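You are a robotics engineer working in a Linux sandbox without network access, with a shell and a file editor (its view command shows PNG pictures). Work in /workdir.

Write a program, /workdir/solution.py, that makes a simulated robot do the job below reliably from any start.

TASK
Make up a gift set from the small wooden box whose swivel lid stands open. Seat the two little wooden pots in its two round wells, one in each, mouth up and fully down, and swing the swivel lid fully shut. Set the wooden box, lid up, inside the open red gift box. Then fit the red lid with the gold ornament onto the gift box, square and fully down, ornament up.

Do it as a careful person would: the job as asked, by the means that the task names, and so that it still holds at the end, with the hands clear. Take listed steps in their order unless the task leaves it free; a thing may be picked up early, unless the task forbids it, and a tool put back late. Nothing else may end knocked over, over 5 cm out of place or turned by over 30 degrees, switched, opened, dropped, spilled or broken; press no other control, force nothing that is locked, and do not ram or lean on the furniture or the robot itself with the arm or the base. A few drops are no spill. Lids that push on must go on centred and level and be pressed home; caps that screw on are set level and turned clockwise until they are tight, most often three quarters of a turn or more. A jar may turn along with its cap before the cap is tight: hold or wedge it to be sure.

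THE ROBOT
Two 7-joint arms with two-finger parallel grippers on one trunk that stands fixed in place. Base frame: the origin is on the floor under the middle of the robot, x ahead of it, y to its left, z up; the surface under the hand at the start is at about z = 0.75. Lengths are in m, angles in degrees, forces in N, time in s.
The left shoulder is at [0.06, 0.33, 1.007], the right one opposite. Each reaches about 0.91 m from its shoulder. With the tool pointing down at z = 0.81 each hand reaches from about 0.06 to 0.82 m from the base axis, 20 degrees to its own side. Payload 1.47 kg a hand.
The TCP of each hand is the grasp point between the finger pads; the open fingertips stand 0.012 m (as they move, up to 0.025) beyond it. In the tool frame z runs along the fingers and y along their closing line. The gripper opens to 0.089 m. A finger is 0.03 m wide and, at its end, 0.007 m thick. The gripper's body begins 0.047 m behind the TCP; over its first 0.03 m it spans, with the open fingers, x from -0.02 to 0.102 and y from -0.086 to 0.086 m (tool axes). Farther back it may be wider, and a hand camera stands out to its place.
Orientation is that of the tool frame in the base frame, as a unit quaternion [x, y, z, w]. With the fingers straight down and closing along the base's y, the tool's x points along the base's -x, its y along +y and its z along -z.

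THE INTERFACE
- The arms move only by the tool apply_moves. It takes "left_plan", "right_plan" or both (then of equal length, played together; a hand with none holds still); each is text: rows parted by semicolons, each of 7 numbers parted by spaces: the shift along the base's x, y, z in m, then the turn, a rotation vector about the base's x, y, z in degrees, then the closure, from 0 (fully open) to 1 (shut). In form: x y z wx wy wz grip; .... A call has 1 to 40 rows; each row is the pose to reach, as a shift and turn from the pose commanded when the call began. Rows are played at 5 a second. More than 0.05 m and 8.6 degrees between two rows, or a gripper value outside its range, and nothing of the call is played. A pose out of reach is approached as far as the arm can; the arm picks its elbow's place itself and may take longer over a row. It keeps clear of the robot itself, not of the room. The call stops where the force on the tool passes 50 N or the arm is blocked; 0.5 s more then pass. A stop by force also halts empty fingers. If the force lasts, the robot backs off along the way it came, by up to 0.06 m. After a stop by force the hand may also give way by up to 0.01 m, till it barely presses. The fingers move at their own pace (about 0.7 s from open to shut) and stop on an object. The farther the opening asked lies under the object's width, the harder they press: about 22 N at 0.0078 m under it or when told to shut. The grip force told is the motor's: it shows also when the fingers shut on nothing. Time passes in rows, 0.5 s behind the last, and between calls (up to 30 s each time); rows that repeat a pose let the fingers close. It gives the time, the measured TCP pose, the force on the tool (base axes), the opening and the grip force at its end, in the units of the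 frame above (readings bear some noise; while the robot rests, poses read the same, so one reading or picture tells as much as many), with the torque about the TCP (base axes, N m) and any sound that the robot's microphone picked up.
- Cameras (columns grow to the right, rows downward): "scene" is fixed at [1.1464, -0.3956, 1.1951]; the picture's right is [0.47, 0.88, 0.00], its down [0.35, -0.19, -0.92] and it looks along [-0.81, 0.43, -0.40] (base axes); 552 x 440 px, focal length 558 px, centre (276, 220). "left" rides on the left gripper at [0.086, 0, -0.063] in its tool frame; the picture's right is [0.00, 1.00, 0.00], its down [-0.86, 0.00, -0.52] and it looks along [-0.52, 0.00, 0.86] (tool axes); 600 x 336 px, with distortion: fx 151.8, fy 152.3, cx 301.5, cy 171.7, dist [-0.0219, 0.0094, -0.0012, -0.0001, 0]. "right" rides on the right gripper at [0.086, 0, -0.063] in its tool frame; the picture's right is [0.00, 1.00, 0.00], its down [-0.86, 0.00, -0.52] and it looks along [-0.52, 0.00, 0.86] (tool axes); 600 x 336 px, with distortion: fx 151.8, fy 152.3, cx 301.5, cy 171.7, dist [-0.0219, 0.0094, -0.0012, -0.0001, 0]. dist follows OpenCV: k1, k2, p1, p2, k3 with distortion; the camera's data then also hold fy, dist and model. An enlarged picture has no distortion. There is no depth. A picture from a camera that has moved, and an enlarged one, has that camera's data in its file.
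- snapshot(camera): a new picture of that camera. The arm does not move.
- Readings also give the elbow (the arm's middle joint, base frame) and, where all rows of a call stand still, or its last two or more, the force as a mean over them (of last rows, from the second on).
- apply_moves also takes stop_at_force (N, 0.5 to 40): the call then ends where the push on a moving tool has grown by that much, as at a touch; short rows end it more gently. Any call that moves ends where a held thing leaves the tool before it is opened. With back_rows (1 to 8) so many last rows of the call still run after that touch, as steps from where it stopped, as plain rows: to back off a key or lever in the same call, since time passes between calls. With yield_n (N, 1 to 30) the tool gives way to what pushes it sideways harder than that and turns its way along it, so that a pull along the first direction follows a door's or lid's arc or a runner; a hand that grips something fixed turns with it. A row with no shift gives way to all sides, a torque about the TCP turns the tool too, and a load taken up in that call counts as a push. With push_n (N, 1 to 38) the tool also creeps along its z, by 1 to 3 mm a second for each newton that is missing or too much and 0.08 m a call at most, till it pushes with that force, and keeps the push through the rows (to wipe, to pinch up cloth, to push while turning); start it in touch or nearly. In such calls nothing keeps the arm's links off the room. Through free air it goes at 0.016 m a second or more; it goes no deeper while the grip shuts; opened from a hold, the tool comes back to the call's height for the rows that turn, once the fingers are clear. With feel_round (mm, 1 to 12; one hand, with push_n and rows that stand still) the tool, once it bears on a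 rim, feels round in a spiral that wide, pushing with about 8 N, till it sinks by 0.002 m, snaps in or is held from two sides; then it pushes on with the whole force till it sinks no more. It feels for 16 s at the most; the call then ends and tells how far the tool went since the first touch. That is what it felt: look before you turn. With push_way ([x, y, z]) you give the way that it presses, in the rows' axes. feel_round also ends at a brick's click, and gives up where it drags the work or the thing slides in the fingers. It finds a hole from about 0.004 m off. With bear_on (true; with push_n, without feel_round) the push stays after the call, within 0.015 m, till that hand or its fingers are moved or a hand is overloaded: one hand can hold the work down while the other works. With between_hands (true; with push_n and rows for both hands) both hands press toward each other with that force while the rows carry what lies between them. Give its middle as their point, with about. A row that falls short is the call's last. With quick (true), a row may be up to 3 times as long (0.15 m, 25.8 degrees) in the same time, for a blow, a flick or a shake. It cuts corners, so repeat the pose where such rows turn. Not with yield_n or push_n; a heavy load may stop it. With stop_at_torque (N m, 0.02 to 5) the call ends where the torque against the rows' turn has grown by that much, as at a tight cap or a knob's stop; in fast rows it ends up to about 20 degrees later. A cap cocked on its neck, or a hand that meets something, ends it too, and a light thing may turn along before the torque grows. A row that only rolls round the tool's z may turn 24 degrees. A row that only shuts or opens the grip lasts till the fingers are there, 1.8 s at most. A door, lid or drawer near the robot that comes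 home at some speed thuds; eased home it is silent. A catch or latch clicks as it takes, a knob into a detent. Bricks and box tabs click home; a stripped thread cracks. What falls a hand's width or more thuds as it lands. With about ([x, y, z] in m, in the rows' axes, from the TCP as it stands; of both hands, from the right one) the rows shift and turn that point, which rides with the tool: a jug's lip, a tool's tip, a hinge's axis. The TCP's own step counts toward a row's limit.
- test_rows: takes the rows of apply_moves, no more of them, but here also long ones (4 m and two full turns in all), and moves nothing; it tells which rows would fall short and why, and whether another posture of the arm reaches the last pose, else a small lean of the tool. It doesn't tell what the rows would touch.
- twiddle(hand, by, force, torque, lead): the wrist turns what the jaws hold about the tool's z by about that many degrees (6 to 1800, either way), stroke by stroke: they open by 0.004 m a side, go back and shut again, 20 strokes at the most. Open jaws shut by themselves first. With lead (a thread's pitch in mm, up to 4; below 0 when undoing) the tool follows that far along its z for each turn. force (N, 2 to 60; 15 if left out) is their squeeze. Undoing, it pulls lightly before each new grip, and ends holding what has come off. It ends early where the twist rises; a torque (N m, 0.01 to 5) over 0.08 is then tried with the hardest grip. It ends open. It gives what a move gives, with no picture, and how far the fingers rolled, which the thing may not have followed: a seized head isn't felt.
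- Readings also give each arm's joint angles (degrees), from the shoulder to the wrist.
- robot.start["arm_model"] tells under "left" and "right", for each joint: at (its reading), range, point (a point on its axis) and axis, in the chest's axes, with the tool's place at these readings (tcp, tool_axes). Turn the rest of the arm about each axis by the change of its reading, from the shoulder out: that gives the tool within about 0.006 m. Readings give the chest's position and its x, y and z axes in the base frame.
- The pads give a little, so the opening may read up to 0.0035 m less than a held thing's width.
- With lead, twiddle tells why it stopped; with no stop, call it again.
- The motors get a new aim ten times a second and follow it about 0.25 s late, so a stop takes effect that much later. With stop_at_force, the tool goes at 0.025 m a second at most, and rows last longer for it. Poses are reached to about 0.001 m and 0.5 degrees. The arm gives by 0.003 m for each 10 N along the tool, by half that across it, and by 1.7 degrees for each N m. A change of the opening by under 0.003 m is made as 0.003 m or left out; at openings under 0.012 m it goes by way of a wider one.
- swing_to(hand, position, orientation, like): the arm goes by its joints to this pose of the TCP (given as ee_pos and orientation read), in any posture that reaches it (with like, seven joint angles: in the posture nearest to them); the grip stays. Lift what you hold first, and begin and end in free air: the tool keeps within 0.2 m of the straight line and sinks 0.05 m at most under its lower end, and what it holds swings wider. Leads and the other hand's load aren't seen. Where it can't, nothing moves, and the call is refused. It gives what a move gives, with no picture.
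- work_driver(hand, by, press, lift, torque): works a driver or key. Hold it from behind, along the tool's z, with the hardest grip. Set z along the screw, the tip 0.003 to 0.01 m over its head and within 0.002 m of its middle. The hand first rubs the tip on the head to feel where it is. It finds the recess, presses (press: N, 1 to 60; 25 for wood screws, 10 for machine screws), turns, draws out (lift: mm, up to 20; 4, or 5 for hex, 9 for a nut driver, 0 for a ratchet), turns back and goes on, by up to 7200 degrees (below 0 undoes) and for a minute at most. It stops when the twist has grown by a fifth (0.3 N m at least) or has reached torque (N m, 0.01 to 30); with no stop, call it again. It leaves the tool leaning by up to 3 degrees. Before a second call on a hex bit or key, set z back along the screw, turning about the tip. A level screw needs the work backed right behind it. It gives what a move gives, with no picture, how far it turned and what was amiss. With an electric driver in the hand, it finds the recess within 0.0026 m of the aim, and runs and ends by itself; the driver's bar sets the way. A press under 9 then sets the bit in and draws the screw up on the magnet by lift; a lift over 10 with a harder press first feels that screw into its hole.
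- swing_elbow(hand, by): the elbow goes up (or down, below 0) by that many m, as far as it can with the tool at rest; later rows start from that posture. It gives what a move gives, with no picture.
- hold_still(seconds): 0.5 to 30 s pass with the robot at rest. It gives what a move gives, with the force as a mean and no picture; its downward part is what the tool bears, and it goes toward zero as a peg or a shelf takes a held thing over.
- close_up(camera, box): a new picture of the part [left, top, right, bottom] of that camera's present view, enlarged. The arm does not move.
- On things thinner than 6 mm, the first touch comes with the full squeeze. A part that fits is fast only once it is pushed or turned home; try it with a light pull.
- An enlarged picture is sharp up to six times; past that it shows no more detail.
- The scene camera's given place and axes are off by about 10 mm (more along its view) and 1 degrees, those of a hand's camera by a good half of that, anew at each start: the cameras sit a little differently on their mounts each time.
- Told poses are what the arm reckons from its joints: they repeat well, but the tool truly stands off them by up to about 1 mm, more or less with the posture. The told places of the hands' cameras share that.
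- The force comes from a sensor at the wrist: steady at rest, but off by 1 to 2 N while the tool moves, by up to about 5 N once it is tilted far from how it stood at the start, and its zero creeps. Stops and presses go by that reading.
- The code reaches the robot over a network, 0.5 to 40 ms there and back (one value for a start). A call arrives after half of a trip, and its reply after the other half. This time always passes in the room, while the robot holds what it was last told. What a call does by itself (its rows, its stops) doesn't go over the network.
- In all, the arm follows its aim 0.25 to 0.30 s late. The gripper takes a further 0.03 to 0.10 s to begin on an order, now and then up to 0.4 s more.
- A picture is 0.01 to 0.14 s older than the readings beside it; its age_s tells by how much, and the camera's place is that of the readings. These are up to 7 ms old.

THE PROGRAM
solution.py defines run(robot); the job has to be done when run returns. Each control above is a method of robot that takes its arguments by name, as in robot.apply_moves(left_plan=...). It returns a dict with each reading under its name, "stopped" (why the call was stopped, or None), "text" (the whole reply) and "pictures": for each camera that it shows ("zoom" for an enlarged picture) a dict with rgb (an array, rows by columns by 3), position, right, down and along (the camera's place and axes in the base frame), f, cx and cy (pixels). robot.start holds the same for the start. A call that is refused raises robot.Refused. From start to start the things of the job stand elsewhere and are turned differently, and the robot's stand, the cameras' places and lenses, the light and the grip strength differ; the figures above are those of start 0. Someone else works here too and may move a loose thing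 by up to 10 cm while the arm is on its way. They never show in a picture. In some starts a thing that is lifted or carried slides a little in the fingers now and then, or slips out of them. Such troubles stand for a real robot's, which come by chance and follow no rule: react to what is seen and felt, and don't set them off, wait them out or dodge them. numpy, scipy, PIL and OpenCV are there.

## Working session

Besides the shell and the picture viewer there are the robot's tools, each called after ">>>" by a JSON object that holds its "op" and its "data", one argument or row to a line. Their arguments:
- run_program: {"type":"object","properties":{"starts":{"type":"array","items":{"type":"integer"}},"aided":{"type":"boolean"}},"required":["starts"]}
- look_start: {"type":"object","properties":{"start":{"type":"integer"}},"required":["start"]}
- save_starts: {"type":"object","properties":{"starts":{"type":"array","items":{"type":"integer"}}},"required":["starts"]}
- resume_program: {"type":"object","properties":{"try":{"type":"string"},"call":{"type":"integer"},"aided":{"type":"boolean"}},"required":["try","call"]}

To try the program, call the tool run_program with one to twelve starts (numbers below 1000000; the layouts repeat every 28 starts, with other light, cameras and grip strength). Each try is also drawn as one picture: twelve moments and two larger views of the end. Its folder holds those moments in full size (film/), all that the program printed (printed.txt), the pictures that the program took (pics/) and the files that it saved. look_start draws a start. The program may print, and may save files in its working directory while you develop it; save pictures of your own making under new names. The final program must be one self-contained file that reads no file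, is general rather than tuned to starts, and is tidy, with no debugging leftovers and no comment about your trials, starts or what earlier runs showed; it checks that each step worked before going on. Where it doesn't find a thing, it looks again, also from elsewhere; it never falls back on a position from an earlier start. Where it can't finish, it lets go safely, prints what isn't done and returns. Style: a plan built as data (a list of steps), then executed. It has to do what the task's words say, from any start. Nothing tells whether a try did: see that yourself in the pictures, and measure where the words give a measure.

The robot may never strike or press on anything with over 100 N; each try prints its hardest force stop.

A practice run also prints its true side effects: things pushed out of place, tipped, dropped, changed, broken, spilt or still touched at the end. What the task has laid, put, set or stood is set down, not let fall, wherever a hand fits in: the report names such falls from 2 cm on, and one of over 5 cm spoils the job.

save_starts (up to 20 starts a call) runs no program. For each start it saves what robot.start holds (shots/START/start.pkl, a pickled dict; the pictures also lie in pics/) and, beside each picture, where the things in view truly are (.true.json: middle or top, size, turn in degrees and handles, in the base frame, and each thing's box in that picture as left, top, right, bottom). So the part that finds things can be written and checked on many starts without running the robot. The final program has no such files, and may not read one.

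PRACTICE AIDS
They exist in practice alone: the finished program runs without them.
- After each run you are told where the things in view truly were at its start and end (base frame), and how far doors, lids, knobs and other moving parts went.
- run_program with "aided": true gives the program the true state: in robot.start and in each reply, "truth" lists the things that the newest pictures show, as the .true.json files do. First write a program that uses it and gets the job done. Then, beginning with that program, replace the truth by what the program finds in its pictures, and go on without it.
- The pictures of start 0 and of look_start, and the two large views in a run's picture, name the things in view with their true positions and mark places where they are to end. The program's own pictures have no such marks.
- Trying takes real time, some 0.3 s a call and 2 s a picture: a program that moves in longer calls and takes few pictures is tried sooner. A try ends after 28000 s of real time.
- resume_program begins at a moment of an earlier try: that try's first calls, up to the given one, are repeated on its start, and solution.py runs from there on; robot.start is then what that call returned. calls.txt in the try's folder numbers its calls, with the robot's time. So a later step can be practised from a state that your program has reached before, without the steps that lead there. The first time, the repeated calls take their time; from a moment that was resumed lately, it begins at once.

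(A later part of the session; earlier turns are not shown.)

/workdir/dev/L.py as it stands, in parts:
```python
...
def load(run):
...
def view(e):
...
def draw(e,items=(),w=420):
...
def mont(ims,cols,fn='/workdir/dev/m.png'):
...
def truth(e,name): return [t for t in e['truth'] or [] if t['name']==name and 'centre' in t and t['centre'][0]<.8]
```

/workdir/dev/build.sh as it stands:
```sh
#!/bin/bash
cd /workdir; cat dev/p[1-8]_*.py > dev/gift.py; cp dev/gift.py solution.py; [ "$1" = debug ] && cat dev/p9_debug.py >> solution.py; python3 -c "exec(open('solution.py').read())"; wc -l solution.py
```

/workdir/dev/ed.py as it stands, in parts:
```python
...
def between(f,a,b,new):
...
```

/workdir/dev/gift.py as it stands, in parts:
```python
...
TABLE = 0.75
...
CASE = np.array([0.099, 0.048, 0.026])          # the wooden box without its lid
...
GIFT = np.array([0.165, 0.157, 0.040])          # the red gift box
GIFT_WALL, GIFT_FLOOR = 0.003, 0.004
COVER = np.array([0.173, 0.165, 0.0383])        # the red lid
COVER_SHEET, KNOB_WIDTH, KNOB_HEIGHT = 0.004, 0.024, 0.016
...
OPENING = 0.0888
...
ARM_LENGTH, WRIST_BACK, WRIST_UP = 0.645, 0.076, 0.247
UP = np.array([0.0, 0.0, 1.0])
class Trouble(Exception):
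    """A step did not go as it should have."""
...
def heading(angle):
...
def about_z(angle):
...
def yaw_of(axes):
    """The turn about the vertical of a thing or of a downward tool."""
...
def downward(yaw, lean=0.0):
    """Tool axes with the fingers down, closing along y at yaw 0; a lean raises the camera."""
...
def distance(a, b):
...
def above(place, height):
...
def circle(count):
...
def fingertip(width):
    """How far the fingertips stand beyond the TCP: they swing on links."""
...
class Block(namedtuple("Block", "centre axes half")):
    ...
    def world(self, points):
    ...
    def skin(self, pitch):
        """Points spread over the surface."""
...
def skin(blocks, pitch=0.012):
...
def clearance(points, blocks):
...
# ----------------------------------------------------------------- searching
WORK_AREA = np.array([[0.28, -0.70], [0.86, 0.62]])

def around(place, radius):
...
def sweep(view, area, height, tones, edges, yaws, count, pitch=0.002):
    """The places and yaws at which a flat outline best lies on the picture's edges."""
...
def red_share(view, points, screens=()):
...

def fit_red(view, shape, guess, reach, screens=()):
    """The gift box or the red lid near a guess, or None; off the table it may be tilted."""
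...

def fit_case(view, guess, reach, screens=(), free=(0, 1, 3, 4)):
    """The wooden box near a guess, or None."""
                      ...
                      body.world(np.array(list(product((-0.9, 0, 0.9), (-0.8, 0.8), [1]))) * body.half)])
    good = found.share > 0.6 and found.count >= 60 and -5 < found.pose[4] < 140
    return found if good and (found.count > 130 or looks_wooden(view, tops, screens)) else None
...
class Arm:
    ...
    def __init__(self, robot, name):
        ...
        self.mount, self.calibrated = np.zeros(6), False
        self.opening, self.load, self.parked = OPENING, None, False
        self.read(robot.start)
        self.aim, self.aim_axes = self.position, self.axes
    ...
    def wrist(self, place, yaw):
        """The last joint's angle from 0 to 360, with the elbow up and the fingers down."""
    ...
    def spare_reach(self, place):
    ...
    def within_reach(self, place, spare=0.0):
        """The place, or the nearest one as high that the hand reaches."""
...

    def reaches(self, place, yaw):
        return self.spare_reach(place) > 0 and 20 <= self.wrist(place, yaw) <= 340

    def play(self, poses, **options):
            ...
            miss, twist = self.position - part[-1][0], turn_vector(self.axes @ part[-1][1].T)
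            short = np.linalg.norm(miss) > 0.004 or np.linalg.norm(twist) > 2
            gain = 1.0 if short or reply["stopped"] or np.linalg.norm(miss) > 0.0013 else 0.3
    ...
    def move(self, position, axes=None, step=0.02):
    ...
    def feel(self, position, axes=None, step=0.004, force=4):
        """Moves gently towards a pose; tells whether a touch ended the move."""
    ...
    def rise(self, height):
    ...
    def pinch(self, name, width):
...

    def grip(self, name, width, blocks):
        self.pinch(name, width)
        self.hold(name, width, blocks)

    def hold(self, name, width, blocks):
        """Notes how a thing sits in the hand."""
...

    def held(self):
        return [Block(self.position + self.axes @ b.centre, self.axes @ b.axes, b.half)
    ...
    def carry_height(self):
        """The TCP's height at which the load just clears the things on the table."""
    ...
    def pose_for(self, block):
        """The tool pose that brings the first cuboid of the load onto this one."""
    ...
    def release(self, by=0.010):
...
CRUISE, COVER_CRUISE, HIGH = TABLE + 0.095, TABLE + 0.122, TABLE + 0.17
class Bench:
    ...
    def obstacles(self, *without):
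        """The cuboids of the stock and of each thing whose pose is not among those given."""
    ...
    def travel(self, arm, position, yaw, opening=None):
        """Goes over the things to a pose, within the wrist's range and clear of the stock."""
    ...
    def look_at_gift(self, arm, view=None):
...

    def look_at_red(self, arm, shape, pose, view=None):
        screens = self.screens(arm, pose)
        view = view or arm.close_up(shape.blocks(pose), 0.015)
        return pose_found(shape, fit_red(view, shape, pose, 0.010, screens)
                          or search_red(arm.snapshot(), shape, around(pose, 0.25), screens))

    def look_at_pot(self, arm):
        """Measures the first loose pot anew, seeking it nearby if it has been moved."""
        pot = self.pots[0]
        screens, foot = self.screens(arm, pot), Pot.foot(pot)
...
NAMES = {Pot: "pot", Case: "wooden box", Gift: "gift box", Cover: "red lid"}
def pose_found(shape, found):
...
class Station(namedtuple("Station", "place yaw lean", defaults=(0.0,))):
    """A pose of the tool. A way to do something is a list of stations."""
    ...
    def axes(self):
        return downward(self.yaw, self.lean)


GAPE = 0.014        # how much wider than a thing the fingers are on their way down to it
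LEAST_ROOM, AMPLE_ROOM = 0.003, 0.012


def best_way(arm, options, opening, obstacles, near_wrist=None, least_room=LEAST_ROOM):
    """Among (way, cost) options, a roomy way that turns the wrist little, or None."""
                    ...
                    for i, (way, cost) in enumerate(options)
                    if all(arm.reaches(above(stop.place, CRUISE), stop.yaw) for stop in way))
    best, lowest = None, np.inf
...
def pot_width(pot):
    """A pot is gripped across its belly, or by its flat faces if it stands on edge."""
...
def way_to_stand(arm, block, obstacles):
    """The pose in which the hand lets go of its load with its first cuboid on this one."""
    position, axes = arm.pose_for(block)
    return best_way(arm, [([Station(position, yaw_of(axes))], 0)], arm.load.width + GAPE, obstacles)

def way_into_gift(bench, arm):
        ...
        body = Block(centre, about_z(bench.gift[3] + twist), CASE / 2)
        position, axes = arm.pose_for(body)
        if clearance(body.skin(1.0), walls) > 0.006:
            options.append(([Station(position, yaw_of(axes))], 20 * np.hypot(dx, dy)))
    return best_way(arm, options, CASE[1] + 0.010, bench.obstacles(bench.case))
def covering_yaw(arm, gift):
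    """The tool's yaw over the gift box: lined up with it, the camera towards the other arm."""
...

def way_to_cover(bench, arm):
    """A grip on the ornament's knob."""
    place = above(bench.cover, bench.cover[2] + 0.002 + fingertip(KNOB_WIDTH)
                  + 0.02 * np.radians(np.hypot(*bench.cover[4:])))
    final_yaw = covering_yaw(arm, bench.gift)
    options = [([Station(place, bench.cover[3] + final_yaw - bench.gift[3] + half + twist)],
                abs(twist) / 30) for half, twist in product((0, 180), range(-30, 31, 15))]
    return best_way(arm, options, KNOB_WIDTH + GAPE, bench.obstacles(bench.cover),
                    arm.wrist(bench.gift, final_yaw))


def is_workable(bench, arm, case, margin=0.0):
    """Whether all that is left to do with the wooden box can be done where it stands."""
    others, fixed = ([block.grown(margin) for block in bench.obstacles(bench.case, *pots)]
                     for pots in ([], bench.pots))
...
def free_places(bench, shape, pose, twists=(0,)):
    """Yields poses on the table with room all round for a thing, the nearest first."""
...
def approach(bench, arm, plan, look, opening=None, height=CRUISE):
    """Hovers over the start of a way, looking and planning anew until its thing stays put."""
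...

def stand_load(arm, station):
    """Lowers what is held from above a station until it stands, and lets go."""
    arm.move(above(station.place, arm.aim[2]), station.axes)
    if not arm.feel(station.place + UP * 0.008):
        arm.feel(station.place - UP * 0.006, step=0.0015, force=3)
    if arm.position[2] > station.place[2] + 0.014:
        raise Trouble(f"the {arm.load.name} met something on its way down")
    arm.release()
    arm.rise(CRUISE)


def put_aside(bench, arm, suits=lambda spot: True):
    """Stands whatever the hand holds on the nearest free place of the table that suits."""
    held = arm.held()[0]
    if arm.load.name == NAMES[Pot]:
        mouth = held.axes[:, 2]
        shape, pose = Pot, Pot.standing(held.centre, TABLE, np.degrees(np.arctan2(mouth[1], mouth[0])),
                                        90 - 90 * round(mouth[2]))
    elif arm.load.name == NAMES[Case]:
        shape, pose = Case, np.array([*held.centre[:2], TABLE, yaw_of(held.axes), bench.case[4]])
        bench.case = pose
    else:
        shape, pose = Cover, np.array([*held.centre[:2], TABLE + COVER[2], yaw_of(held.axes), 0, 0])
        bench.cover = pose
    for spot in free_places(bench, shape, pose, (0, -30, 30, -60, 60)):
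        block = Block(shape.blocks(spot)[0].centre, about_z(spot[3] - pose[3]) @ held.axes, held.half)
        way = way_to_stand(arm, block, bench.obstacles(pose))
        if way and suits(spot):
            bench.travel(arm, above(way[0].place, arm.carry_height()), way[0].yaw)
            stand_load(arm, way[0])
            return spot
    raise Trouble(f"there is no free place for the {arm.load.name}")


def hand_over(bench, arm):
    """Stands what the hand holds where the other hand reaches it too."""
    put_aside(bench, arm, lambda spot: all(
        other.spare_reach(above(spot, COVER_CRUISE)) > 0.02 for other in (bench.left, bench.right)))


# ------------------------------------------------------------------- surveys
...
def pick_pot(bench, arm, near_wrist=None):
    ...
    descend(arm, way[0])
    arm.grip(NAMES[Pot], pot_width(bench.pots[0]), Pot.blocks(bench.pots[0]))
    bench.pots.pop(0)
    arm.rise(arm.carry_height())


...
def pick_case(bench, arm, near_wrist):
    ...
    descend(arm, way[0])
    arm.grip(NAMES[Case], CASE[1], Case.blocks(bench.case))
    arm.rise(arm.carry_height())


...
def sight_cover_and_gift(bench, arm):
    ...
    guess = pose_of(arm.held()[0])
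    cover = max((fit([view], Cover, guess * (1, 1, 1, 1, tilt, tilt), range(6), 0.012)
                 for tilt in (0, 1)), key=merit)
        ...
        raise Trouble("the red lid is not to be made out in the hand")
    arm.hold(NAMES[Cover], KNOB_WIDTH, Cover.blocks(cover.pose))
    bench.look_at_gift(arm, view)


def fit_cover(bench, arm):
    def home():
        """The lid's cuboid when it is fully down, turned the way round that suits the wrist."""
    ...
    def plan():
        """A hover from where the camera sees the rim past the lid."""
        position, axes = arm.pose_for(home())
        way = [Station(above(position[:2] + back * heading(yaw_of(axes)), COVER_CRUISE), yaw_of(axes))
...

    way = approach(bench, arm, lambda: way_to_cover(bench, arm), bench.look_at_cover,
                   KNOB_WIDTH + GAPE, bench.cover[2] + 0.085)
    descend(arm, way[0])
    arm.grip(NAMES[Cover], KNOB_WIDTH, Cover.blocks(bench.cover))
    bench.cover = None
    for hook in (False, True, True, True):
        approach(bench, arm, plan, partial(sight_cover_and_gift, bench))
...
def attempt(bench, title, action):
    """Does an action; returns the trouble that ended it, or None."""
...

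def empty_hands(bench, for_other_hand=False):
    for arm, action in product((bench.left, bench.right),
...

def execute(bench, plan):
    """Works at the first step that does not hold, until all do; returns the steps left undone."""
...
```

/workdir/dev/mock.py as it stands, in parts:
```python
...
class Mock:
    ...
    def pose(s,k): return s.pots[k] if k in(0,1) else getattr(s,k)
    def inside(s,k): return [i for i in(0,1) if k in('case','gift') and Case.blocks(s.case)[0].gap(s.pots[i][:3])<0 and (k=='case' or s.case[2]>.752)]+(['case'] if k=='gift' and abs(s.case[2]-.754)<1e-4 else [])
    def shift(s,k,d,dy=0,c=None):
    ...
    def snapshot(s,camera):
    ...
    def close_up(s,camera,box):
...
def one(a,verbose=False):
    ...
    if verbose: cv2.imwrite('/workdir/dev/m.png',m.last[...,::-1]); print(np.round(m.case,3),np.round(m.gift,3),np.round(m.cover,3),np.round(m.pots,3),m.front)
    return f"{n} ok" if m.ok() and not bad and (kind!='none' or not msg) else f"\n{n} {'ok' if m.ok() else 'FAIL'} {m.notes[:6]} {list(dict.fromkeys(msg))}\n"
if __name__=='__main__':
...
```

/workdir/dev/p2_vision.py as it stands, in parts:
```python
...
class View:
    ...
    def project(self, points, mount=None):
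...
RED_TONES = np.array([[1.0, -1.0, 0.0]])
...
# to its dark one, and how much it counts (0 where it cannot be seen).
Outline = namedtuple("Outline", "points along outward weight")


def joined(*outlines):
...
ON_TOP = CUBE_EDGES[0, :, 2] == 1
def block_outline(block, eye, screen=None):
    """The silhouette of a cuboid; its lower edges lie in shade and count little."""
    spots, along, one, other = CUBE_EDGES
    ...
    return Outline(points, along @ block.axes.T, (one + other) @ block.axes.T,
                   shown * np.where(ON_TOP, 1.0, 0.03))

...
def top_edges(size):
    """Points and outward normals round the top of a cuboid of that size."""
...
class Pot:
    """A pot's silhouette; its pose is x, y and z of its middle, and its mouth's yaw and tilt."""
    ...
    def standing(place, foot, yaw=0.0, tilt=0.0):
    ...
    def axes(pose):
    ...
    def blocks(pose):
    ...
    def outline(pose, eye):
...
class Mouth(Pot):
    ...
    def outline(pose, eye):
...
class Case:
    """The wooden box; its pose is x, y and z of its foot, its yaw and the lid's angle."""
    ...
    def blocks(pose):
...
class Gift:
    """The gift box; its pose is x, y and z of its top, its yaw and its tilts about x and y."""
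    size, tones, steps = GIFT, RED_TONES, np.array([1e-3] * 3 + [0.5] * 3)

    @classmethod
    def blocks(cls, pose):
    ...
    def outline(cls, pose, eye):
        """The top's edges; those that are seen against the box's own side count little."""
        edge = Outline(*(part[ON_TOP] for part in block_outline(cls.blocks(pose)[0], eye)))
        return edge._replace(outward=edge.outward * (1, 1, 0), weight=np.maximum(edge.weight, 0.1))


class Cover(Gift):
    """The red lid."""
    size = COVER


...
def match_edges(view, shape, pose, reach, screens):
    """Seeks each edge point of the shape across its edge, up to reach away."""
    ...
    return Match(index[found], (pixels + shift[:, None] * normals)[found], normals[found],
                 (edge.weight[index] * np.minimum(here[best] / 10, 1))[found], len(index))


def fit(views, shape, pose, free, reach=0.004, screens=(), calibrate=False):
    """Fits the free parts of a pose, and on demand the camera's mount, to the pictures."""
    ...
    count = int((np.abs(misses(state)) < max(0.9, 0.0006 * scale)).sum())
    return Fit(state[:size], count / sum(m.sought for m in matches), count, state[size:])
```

```bash
cd /workdir; python3 - <<'E'
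import sys; sys.path.insert(0,'dev'); from ed import *
between(2,'''        """The top's edges; those''','class Cover','''        """The silhouette, and as faint edges those between the top and a side."""
        edge = block_outline(cls.blocks(pose)[0], eye)
        return edge._replace(outward=edge.outward * (1, 1, 0),
                             weight=np.maximum(edge.weight, FAINT * ON_TOP))


''')
sub(2,'np.where(ON_TOP, 1.0, 0.03)','np.where(ON_TOP, 1.0, FAINT)')
sub(2,'its lower edges lie in shade and count little','its lower edges lie in shade and are faint')
sub(2,'''"points along outward weight")
''','''"points along outward weight")
FAINT = 0.03
''')
sub(2,'''np.minimum(here[best] / 10, 1))[found], len(index))''','''np.minimum(here[best] / 10, 1))[found],
                 np.maximum(edge.weight[index], 0.5).sum())''')
sub(2,"count / sum(m.sought for m in matches), count","min(count / sum(m.sought for m in matches), 1.0), count")
sub(2,"        return edge._replace(outward=edge.outward * (1, 1, 0),\n","        return edge._replace(outward=edge.outward - np.outer(ON_TOP & (edge.weight == 0), UP),\n")
sub(3,'found.share > 0.6 and found.count >= 60','found.share > 0.66 and found.count >= 60')
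between(3,'def fit_red','def fit_case','''def fit_red(view, shape, guess, reach, screens=(), quarters=(0,)):
    """The gift box or the red lid near a guess, or None; off the table it may be tilted."""
    free = [0, 1, 3] if guess[2] == TABLE + shape.size[2] else range(6)
    found = max((fit([view], shape, guess + (0, 0, 0, quarter, 0, 0), free, reach, screens)
                 for quarter in quarters), key=merit)
    return found if found.share > 0.75 and found.count >= 24 else None


def has_right_top(view, shape, pose, screens):
    """Tells the pale inside of the gift box from the red top of its lid."""
    block = shape.blocks(pose)[0]
    if shape is Cover:
        rings = np.vstack([circle(24) * 0.7, circle(24) * 0.9])
        return red_share(view, block.world((rings + UP) * block.half), screens) > 0.95
    face = np.array(list(product(np.linspace(-0.9, 0.9, 9), np.linspace(-0.9, 0.9, 9), [1])))
    return red_share(view, block.world(face * block.half), screens) < 0.78


def search_red(view, shape, area, screens=(), lifts=(0.0,)):
    peaks = [peak for lift in lifts
             for peak in sweep(view, area, TABLE + shape.size[2] + lift, RED_TONES,
                               top_edges(shape.size), range(0, 180, 3), 8, pitch=0.004)]
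    fits = [fit_red(view, shape, np.array([*place, yaw, 0, 0]), 0.010, screens, (0, 90))
            for place, yaw in peaks]
    return max((found for found in fits if found and has_right_top(view, shape, found.pose, screens)),
               key=merit, default=None)


''')
sub(3,'WORK_AREA = np.array([[0.28, -0.70], [0.86, 0.62]])','WORK_AREA = np.array([[0.28, -0.40], [0.86, 0.62]])')
E
dev/build.sh debug; cd dev; python3 t7.py
```

```text
1664 solution.py
014_start4 right 0.98 [ 0.    0.02  0.    0.   -0.    0.  ] [ 0.7 -1.1]
   u - |u 0.93!316 |u - | 0.77 1.00 | - 1.00 | - - | 1.00!186 1.00 | - 1.00!5 | - -
014_start5 right 1.0 [ 0.01  0.    0.    0.   -0.   -0.  ] [-0.1 -0.2]
   u 0.90!26 |u 0.94!17 |u - | - - | - 1.00 | - - | - 0.92 | - 0.98!4 | - - | 0.81 0.98 | 1.00 - | - - | - 1.00 | - - | - -
022_start0 left 1.0 [-0.01  0.02  0.01  0.    0.   -0.  ] [ 0.8 -0.8]
022_start0 right 0.92 [ 0. -0. -0. -0. -0. -0.] [-0.6  0.8]
   u 0.99 |u - |u 0.76!-1 | - 1.00 | - 0.90!4 | - - |u 1.00!27 |u 0.95!16 | - 1.00 | - 1.00 | - - | - - | - 1.00 | - 0.90 | - 1.00 | - 0.76 | - 1.00 | - 0.85 | - 1.00 | - 1.00
022_start1 left 1.0 [-0.  0.  0.  0.  0. -0.] [-1.1  0.1]
022_start1 right 0.88 [ 0.    0.01  0.    0.   -0.   -0.  ] [-1.   0.3]
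   u 0.89!24 |u 1.00 |u - | - 1.00 | - 1.00!4 | - - | - 0.99 | - - | - - |u - |u 0.91!5 | 1.00 1.00 | 0.92 0.98
022_start2 left 0.94 [-0.01  0.01  0.    0.    0.   -0.  ] [ 0.7 -0.2]
022_start2 right 0.9 [-0.  0.  0.  0.  0. -0.] [-1.5  0.7]
   u 0.89!26 |u 0.86!22 |u - | - - | - 0.96 | - - | - - | - 1.00 | - - |u - |u 1.00 | - 0.94 | - 1.00
022_start3 left 1.0 [ 0.   -0.01 -0.   -0.   -0.    0.  ] [-0.7  1.4]
022_start3 right 1.0 [ 0.01  0.01  0.    0.   -0.    0.  ] [0.3 0.1]
   u 0.90!23 |u 0.88 |u - | 1.00 0.93 | - 0.95 | - - | 0.84 1.00 | - - | - - | 0.94 1.00 | - - | - - |u 1.00!265 |u 0.92!11 | - 1.00 | - 1.00
```

```bash
cd /workdir/dev; cat > t8.py <<'E'
from L import *
np.set_printoptions(suppress=True,linewidth=150)
ims=[]
for r,n in(('022_start0',107),('022_start2',18)):
    E=load(r); e=E[n]; v=view(e); t=truth(e,'red gift box')[0]; p=np.array([*t['centre'][:2],.79,t['yaw'],0,0])
    f=fit([v],Gift,p,[0,1,3],.005); print(f.share,f.count,f.pose-p,has_right_top(v,Gift,p,()))
    print([(np.round(a[:2],3).tolist(),y) for a,y in sweep(v,WORK_AREA,.79,RED_TONES,top_edges(GIFT),range(0,180,3),8,pitch=.004)])
    im=draw(e,[],2400); m=match_edges(v,Gift,p,.0012,()); o=Gift.outline(p,v.eye)
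    for q in v.project(o.points[o.weight>0]): cv2.circle(im,tuple(int(x) for x in (q+.5)*4),1,(0,255,0),-1)
    for q in m.pixels: cv2.circle(im,tuple(int(x) for x in (q+.5)*4),1,(255,255,0),-1)
    c=(v.project(p[:3])*4).astype(int); ims.append(im[max(c[1]-220,0):c[1]+200,max(c[0]-250,0):c[0]+250])
mont(ims,2)
E
python3 t8.py
```

```text
0.6929824561403509 79 [ 0.00086472 -0.00017229  0.         -0.23115003  0.          0.        ] True
[([0.616, -0.02], np.float64(90.0)), ([0.648, 0.236], np.float64(45.0)), ([0.632, 0.22], np.float64(45.0)), ([0.66, 0.252], np.float64(48.0)), ([0.616, -0.048], np.float64(90.0)), ([0.616, 0.016], np.float64(90.0)), ([0.748, 0.004], np.float64(90.0)), ([0.596, 0.184], np.float64(45.0))]Traceback (most recent call last):
  File "/workdir/dev/t8.py", line 5, in <module>
    E=load(r); e=E[n]; v=view(e); t=truth(e,'red gift box')[0]; p=np.array([*t['centre'][:2],.79,t['yaw'],0,0])
                 ~^^^
KeyError: 18
```

View /workdir/dev/m.png

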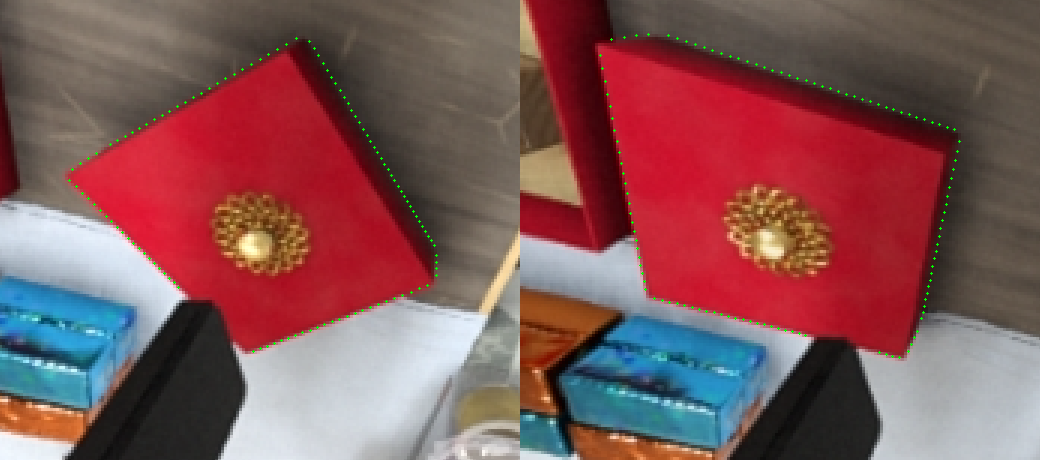

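```bash
cd /workdir/dev; sed -i "s/('022_start2',18)/('022_start2',115)/" t8.py; python3 t8.py | cut -c1-200
```

```text
0.6929824561403509 79 [ 0.00086472 -0.00017229  0.         -0.23115003  0.          0.        ] True
[([0.616, -0.02], np.float64(90.0)), ([0.648, 0.236], np.float64(45.0)), ([0.632, 0.22], np.float64(45.0)), ([0.66, 0.252], np.float64(48.0)), ([0.616, -0.048], np.float64(90.0)), ([0.616, 0.016], np.
0.6854838709677419 85 [-0.00036703 -0.00002792  0.         -0.12951925  0.          0.        ] True
[([0.536, 0.284], np.float64(6.0)), ([0.612, 0.032], np.float64(90.0)), ([0.512, 0.284], np.float64(0.0)), ([0.556, 0.284], np.float64(99.0)), ([0.536, 0.264], np.float64(6.0)), ([0.576, 0.288], np.fl
```

View /workdir/dev/m.png

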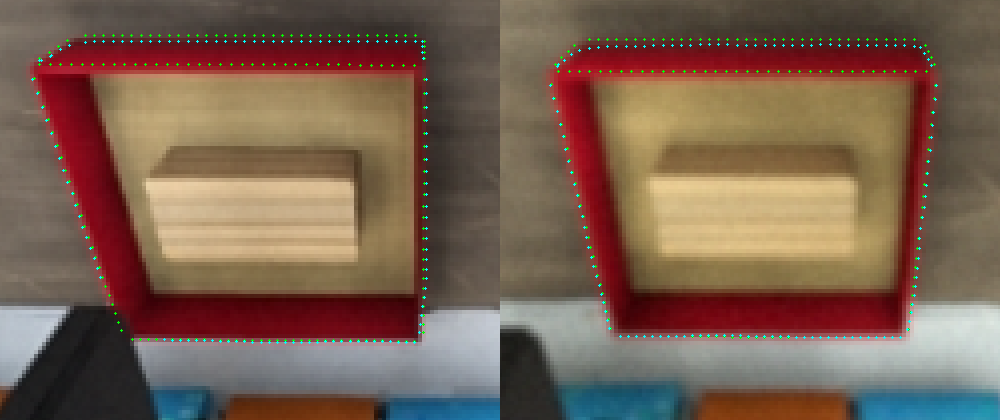

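```bash
cd /workdir; python3 - <<'E'
import sys; sys.path.insert(0,'dev'); from ed import *
between(2,'''        """The silhouette, and as faint''','class Cover','''        """The silhouette less its foot in the shade, and the top's other edges as faint ones."""
        edge = block_outline(cls.blocks(pose)[0], eye)
        inner = (ON_TOP & (edge.weight == 0))[:, None]
        level = edge.outward * (1, 1, 0)
        return Outline(edge.points - inner * cls.rim * level + np.outer(~ON_TOP, UP * 0.003), edge.along,
                       np.where(inner, -level if cls.rim else level, edge.outward),
                       np.maximum(edge.weight, FAINT * ON_TOP))


''')
sub(2,'''RED_TONES, np.array([1e-3] * 3 + [0.5] * 3)
''','''RED_TONES, np.array([1e-3] * 3 + [0.5] * 3)
    rim = GIFT_WALL
''')
sub(2,'size = COVER\n','size, rim = COVER, 0.0\n')
E
dev/build.sh debug; cd dev; python3 t7.py
```

```text
1668 solution.py
014_start4 right 1.0 [ 0.01  0.   -0.    0.   -0.    0.  ] [ 0.7 -1.1]
   u 1.00 |u 1.00 |u - | 1.00 1.00 | 1.00 1.00 | - - | 1.00 1.00 | 1.00 0.98 | - -
014_start5 right 1.0 [ 0.01 -0.02 -0.01 -0.   -0.    0.  ] [-0.1 -0.2]
   u 1.00 |u 0.78!16 |u - | 1.00 0.86 | 1.00 0.98 | - - | 0.99 0.92 | 0.80 1.00!4 | - - | 1.00 0.98 | 1.00 - | - - | 1.00 1.00 | 1.00!6 - | - -
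022_start0 left 1.0 [-0.01 -0.02 -0.01 -0.01  0.   -0.  ] [ 0.8 -0.8]
022_start0 right 0.92 [ 0. -0. -0. -0. -0.  0.] [-0.6  0.8]
   u 1.00 |u - |u - | 1.00 1.00 | 1.00 1.00!4 | - - |u 1.00 |u 1.00 | 1.00 1.00 | 1.00 1.00 | - - | - - | 1.00 1.00 | 1.00 0.90 | 1.00 1.00 | 1.00 0.78 | 1.00 1.00 | 1.00 0.87 | 1.00 1.00 | 1.00 1.00
022_start1 left 1.0 [-0.01  0.03  0.01  0.01  0.   -0.  ] [-1.1  0.1]
022_start1 right 1.0 [ 0.01 -0.04 -0.01 -0.01 -0.    0.  ] [-1.   0.3]
   u 1.00 |u 1.00 |u - | 1.00 1.00 | 1.00 1.00 | - - | 0.97 1.00 | 1.00 - | - - |u 1.00 |u 1.00 | 1.00 1.00 | 1.00 0.98
022_start2 left 1.0 [-0.02 -0.01 -0.   -0.    0.   -0.  ] [ 0.8 -0.2]
022_start2 right 1.0 [ 0.02 -0.03 -0.02 -0.01 -0.    0.01] [-1.5  0.7]
   u 1.00 |u 1.00 |u - | 1.00 - | 0.96 1.00 | - - | 1.00 0.89 | 1.00 1.00 | - - |u 0.93 |u 1.00 | 0.98 0.95 | 1.00 1.00
022_start3 left 1.0 [0.   0.01 0.   0.   0.   0.  ] [-0.7  1.4]
022_start3 right 1.0 [-0.  0.  0.  0.  0. -0.] [0.3 0.1]
   u 1.00 |u 1.00 |u - | 1.00 1.00 | 1.00 1.00!5 | - - | 1.00 1.00 | 1.00 - | - - | 1.00 1.00 | 1.00 - | - - |u 1.00 |u 1.00 | 0.95 1.00 | 1.00 1.00
```

```bash
cd /workdir; python3 - <<'E'
import sys; sys.path.insert(0,'dev'); from ed import *
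sub(4,'''    def reaches(self, place, yaw):
        return self.spare_reach(place) > 0 and 20 <= self.wrist(place, yaw) <= 340
''','''    def reaches(self, place, yaw, lean=0.0):
        if lean:
            place = place - WRIST_UP * (downward(yaw, lean)[:, 2] + UP)
        return self.spare_reach(place) > 0 and 20 <= self.wrist(place, yaw) <= 340
''')
sub(4,'np.linalg.norm(miss) > 0.004 or np.linalg.norm(twist) > 2','np.linalg.norm(miss) > 0.008 or np.linalg.norm(twist) > 3')
sub(4,'''    def grip(self, name, width, blocks):
        self.pinch(name, width)
        self.hold(name, width, blocks)
''','''    def pick_up(self, name, width, blocks):
        self.pinch(name, width)
        self.hold(name, width, blocks)
        self.taken_from = blocks[0].centre
        height = max(self.carry_height(), self.aim[2] + 0.008)
        self.move(self.within_reach(above(self.aim, height)), downward(self.yaw), step=0.012)
''')
sub(4,'''        self.opening, self.load, self.parked = OPENING, None, False
''','''        self.opening, self.parked = OPENING, False
        self.load = self.taken_from = None
''')
sub(5,'arm.reaches(above(stop.place, CRUISE), stop.yaw)','arm.reaches(above(stop.place, CRUISE), stop.yaw, stop.lean)')
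between(5,'    def look_at_red','    def look_at_pot','''    def look_at_red(self, arm, shape, pose, view=None):
        """Measures a red thing anew, seeking it nearby unless the lid blocks the camera."""
        screens = self.screens(arm, pose)
        found = fit_red(view or arm.close_up(shape.blocks(pose), 0.015), shape, pose, 0.010, screens)
        if not (found and found.share > 0.9) and not arm.holds(NAMES[Cover]):
            found = search_red(arm.snapshot(), shape, around(pose, 0.25), screens) or found
        return pose_found(shape, found)

''')
sub(4,'''    def held(self):''','''    def holds(self, name):
        return bool(self.load) and self.load.name == name

    def held(self):''')
sub(5,'''        return downward(self.yaw, self.lean)
''','''        return downward(self.yaw, self.lean)

    @classmethod
    def of(cls, position, axes):
        return cls(position, yaw_of(axes), np.degrees(np.arcsin(axes[2, 0])))
''')
sub(5,'''    position, axes = arm.pose_for(block)
    return best_way(arm, [([Station(position, yaw_of(axes))], 0)], arm.load.width + GAPE, obstacles)''','''    return best_way(arm, [([Station.of(*arm.pose_for(block))], 0)], arm.load.width + GAPE, obstacles)''')
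sub(5,'''        position, axes = arm.pose_for(body)
        if clearance(body.skin(1.0), walls) > 0.006:
            options.append(([Station(position, yaw_of(axes))], 20 * np.hypot(dx, dy)))''','''        if clearance(body.skin(1.0), walls) > 0.006:
            options.append(([Station.of(*arm.pose_for(body))], 20 * np.hypot(dx, dy)))''')
between(5,'def way_to_cover','def is_workable','''def way_to_cover(bench, arm):
    """A grip on the ornament's knob, leaning as the lid does."""
    normal, final_yaw = Cover.blocks(bench.cover)[0].axes[:, 2], covering_yaw(arm, bench.gift)
    options = []
    for half, twist in product((0, 180), range(-30, 31, 15)):
        yaw = bench.cover[3] + final_yaw - bench.gift[3] + half + twist
        ahead, across, _ = normal @ about_z(yaw)
        place = bench.cover[:3] + normal * (0.002 + fingertip(KNOB_WIDTH) + 0.026 * abs(across))
        options.append(([Station(place, yaw, np.degrees(np.arcsin(ahead)))], abs(twist) / 30))
    return best_way(arm, options, KNOB_WIDTH + GAPE, bench.obstacles(bench.cover),
                    arm.wrist(bench.gift, final_yaw))


''')
between(6,'def stand_load','def hand_over','''def stand_load(arm, station):
    """Lowers what is held onto a station and lets go; tells whether it got down there."""
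    arm.move(above(station.place, arm.aim[2]), station.axes)
    if not arm.feel(station.place + UP * 0.008):
        arm.feel(station.place - UP * 0.006, step=0.0015, force=3)
    if arm.position[2] > station.place[2] + 0.014:
        return False
    arm.release()
    arm.rise(CRUISE)
    return True


def put_aside(bench, arm, suits=lambda spot: True):
    """Stands what the hand holds on a free place that suits, near where it came from."""
    held, origin = arm.held()[0], arm.taken_from[:2]
    if arm.holds(NAMES[Pot]):
        shape, pose = Pot, Pot.standing(origin, TABLE, yaw_of(held.axes), 90 - 90 * round(held.axes[2, 2]))
    elif arm.holds(NAMES[Case]):
        shape, pose = Case, np.array([*origin, TABLE, yaw_of(held.axes), bench.case[4]])
        bench.case = pose
    else:
        shape, pose = Cover, np.array([*origin, TABLE + COVER[2], yaw_of(held.axes), 0, 0])
    taken = []
    for spot in free_places(bench, shape, pose, (0, -30, 30, -60, 60)):
        way = way_to_stand(arm, shape.blocks(spot)[0], bench.obstacles(pose))
        if way and all(distance(spot, other) > 0.08 for other in taken) and suits(spot):
            bench.travel(arm, above(way[0].place, arm.carry_height()), way[0].yaw)
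            if stand_load(arm, way[0]):
                return spot
            taken.append(spot)
        if len(taken) == 3:
            break
    raise Trouble(f"there is no free place for the {arm.load.name}")


def let_go(bench, arm):
    """Lowers what the hand holds onto whatever is under it."""
    arm.feel(above(arm.aim, TABLE))
    arm.release()


''')
sub(6,'''    arm.grip(NAMES[Pot], pot_width(bench.pots[0]), Pot.blocks(bench.pots[0]))
    bench.pots.pop(0)
    arm.rise(arm.carry_height())
''','''    pot = bench.pots.pop(0)
    arm.pick_up(NAMES[Pot], pot_width(pot), Pot.blocks(pot))
''')
sub(6,'''    arm.grip(NAMES[Case], CASE[1], Case.blocks(bench.case))
    arm.rise(arm.carry_height())
''','''    arm.pick_up(NAMES[Case], CASE[1], Case.blocks(bench.case))
''')
sub(6,'''    arm.grip(NAMES[Cover], KNOB_WIDTH, Cover.blocks(bench.cover))
    bench.cover = None
''','''    cover, bench.cover = bench.cover, None
    arm.pick_up(NAMES[Cover], KNOB_WIDTH, Cover.blocks(cover))
''')
sub(6,'''    stand_load(arm, station)
    bench.case =''','''    if not stand_load(arm, station):
        raise Trouble("the wooden box met something on its way down")
    bench.case =''')
between(6,'''    cover = max((fit([view], Cover, guess''','''    arm.hold(NAMES[Cover]''','''    cover = fit_red(view, Cover, guess, 0.014, quarters=(0, 90))
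    if not cover:
        raise Trouble("the red lid is not to be made out in the hand")
''')
sub(6,'''    bench.look_at_gift(arm, view)
''','''    if np.hypot(*cover.pose[4:]) > 12:
        raise Trouble("the red lid hangs askew in the fingers")
    bench.look_at_gift(arm, view)
''')
between(6,'''        position, axes = arm.pose_for(home())''','''    way = approach(bench, arm, lambda: way_to_cover''','''        goal = Station.of(*arm.pose_for(home()))
        way = [Station(above(goal.place[:2] + 0.034 * heading(goal.yaw), COVER_CRUISE), goal.yaw),
               goal._replace(place=above(goal.place, COVER_CRUISE))]
        return way if all(arm.reaches(*station) for station in way) else None

''')
between(7,'def empty_hands','def execute','''def empty_hands(bench, for_other_hand):
    means = [hand_over] * for_other_hand + [put_aside, let_go]
    for arm, action in product((bench.left, bench.right), means):
        if arm.load:
            attempt(bench, f"set down the {arm.load.name}", partial(action, bench, arm))


''')
E
dev/build.sh debug; python3 dev/mock.py none 0 6; python3 dev/mock.py move:gift 0 12;
```

```text
1690 solution.py
none 6 clean of 6 
move:gift 0 clean of 12 
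0 FAIL ['76 moved gift', '76 LOAD HIT 0', '76 HIT 1', '76 LOAD HIT 1', '76 LOAD HIT 0', '76 HIT 1'] ['the wooden box met something on its way down', 'there is no free place for the wooden box', 'the fingers met something on their way down', 'Not done: set the wooden box in the gift']
1 FAIL ['90 moved gift', '90 LOAD HIT 1', '93 LOAD HIT 0'] []
2 FAIL ['78 moved gift', '81 HIT 1', '81 LOAD HIT 1', '81 LOAD HIT 0', '81 HIT 1', '81 LOAD HIT 1'] ['the wooden box met something on its way down', 'there is no free place for the wooden box', 'the fingers met something on their way down', 'Not done: swing the swivel lid shut; set']
3 ok ['76 moved gift', '76 LOAD HIT 0', '79 LOAD HIT 1'] []
4 FAIL ['90 moved gift', '93 LOAD HIT 0', '93 HIT 1', '93 LOAD HIT 0', '93 HIT 1', '93 LOAD HIT 1'] ['the wooden box met something on its way down', 'there is no free place for the wooden box', 'the fingers met something on their way down', 'Not done: swing the swivel lid shut; set']
5 FAIL ['93 moved gift', '93 LOAD HIT 1'] []
6 FAIL ['76 moved gift', '79 HIT 1', '79 HIT 0', '79 HIT 1', '79 HIT 0', '79 LOAD HIT 0'] ['the wooden box met something on its way down', 'there is no free place for the wooden box', 'the fingers met something on their way down', 'Not done: set the wooden box in the gift']
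7 FAIL ['75 moved gift', '75 HIT 0', '75 LOAD HIT 0', '75 LOAD HIT 1', '75 HIT 0', '75 LOAD HIT 0'] ['the wooden box met something on its way down', 'there is no free place for the wooden box', 'the fingers met something on their way down', 'Not done: set the wooden box in the gift']
8 ok ['76 moved gift', '76 HIT 0', '76 LOAD HIT 0', '76 HIT 0', '76 LOAD HIT 0', '76 LOAD HIT 1'] []
9 FAIL ['90 moved gift'] []
10 FAIL ['76 moved gift', '79 LOAD HIT 1'] []
11 FAIL ['76 moved gift', '76 HIT 0', '76 LOAD HIT 0', '76 HIT 0', '76 LOAD HIT 0'] []
```

```bash
cd /workdir; sed -i "s/(k=='case' or s.case\[2\]>.752)/(k=='case' or abs(s.case[2]-.754)<1e-4)/" dev/mock.py; sed -i 's/{m.notes\[:6\]}/{m.notes[:4]}/' dev/mock.py; python3 dev/mock.py move:gift 0 14;  python3 dev/mock.py move:case 0 10
```

```text
move:gift 13 clean of 14 
6 FAIL ['76 moved gift'] ['the left hand cannot get there', 'there is no free place for the red lid', 'the right hand cannot get there', 'Not done: fit the red lid on the gift bo']

move:case 10 clean of 10 
```

```bash
cd /workdir; python3 dev/mock.py move:gift 6 | cut -c1-150 | tail -12
```

```text
fit the red lid on the gift box: the right hand cannot get there
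fit the red lid on the gift box: the left hand cannot get there
set down the red lid: there is no free place for the red lid
fit the red lid on the gift box: the right hand cannot get there
fit the red lid on the gift box: the left hand cannot get there
set down the red lid: there is no free place for the red lid
Not done: fit the red lid on the gift box
[ 6.94000e-01 -3.00000e-03  7.54000e-01  1.61694e+02  0.00000e+00] [7.1000e-01 5.0000e-03 7.9000e-01 7.1923e+01 0.0000e+00 0.0000e+00] [  0.6     0.30
 [ 6.73000e-01  4.00000e-03  7.65000e-01  1.78949e+02  0.00000e+00]] 0.47000000000000003

6 FAIL ['76 moved gift'] []
```

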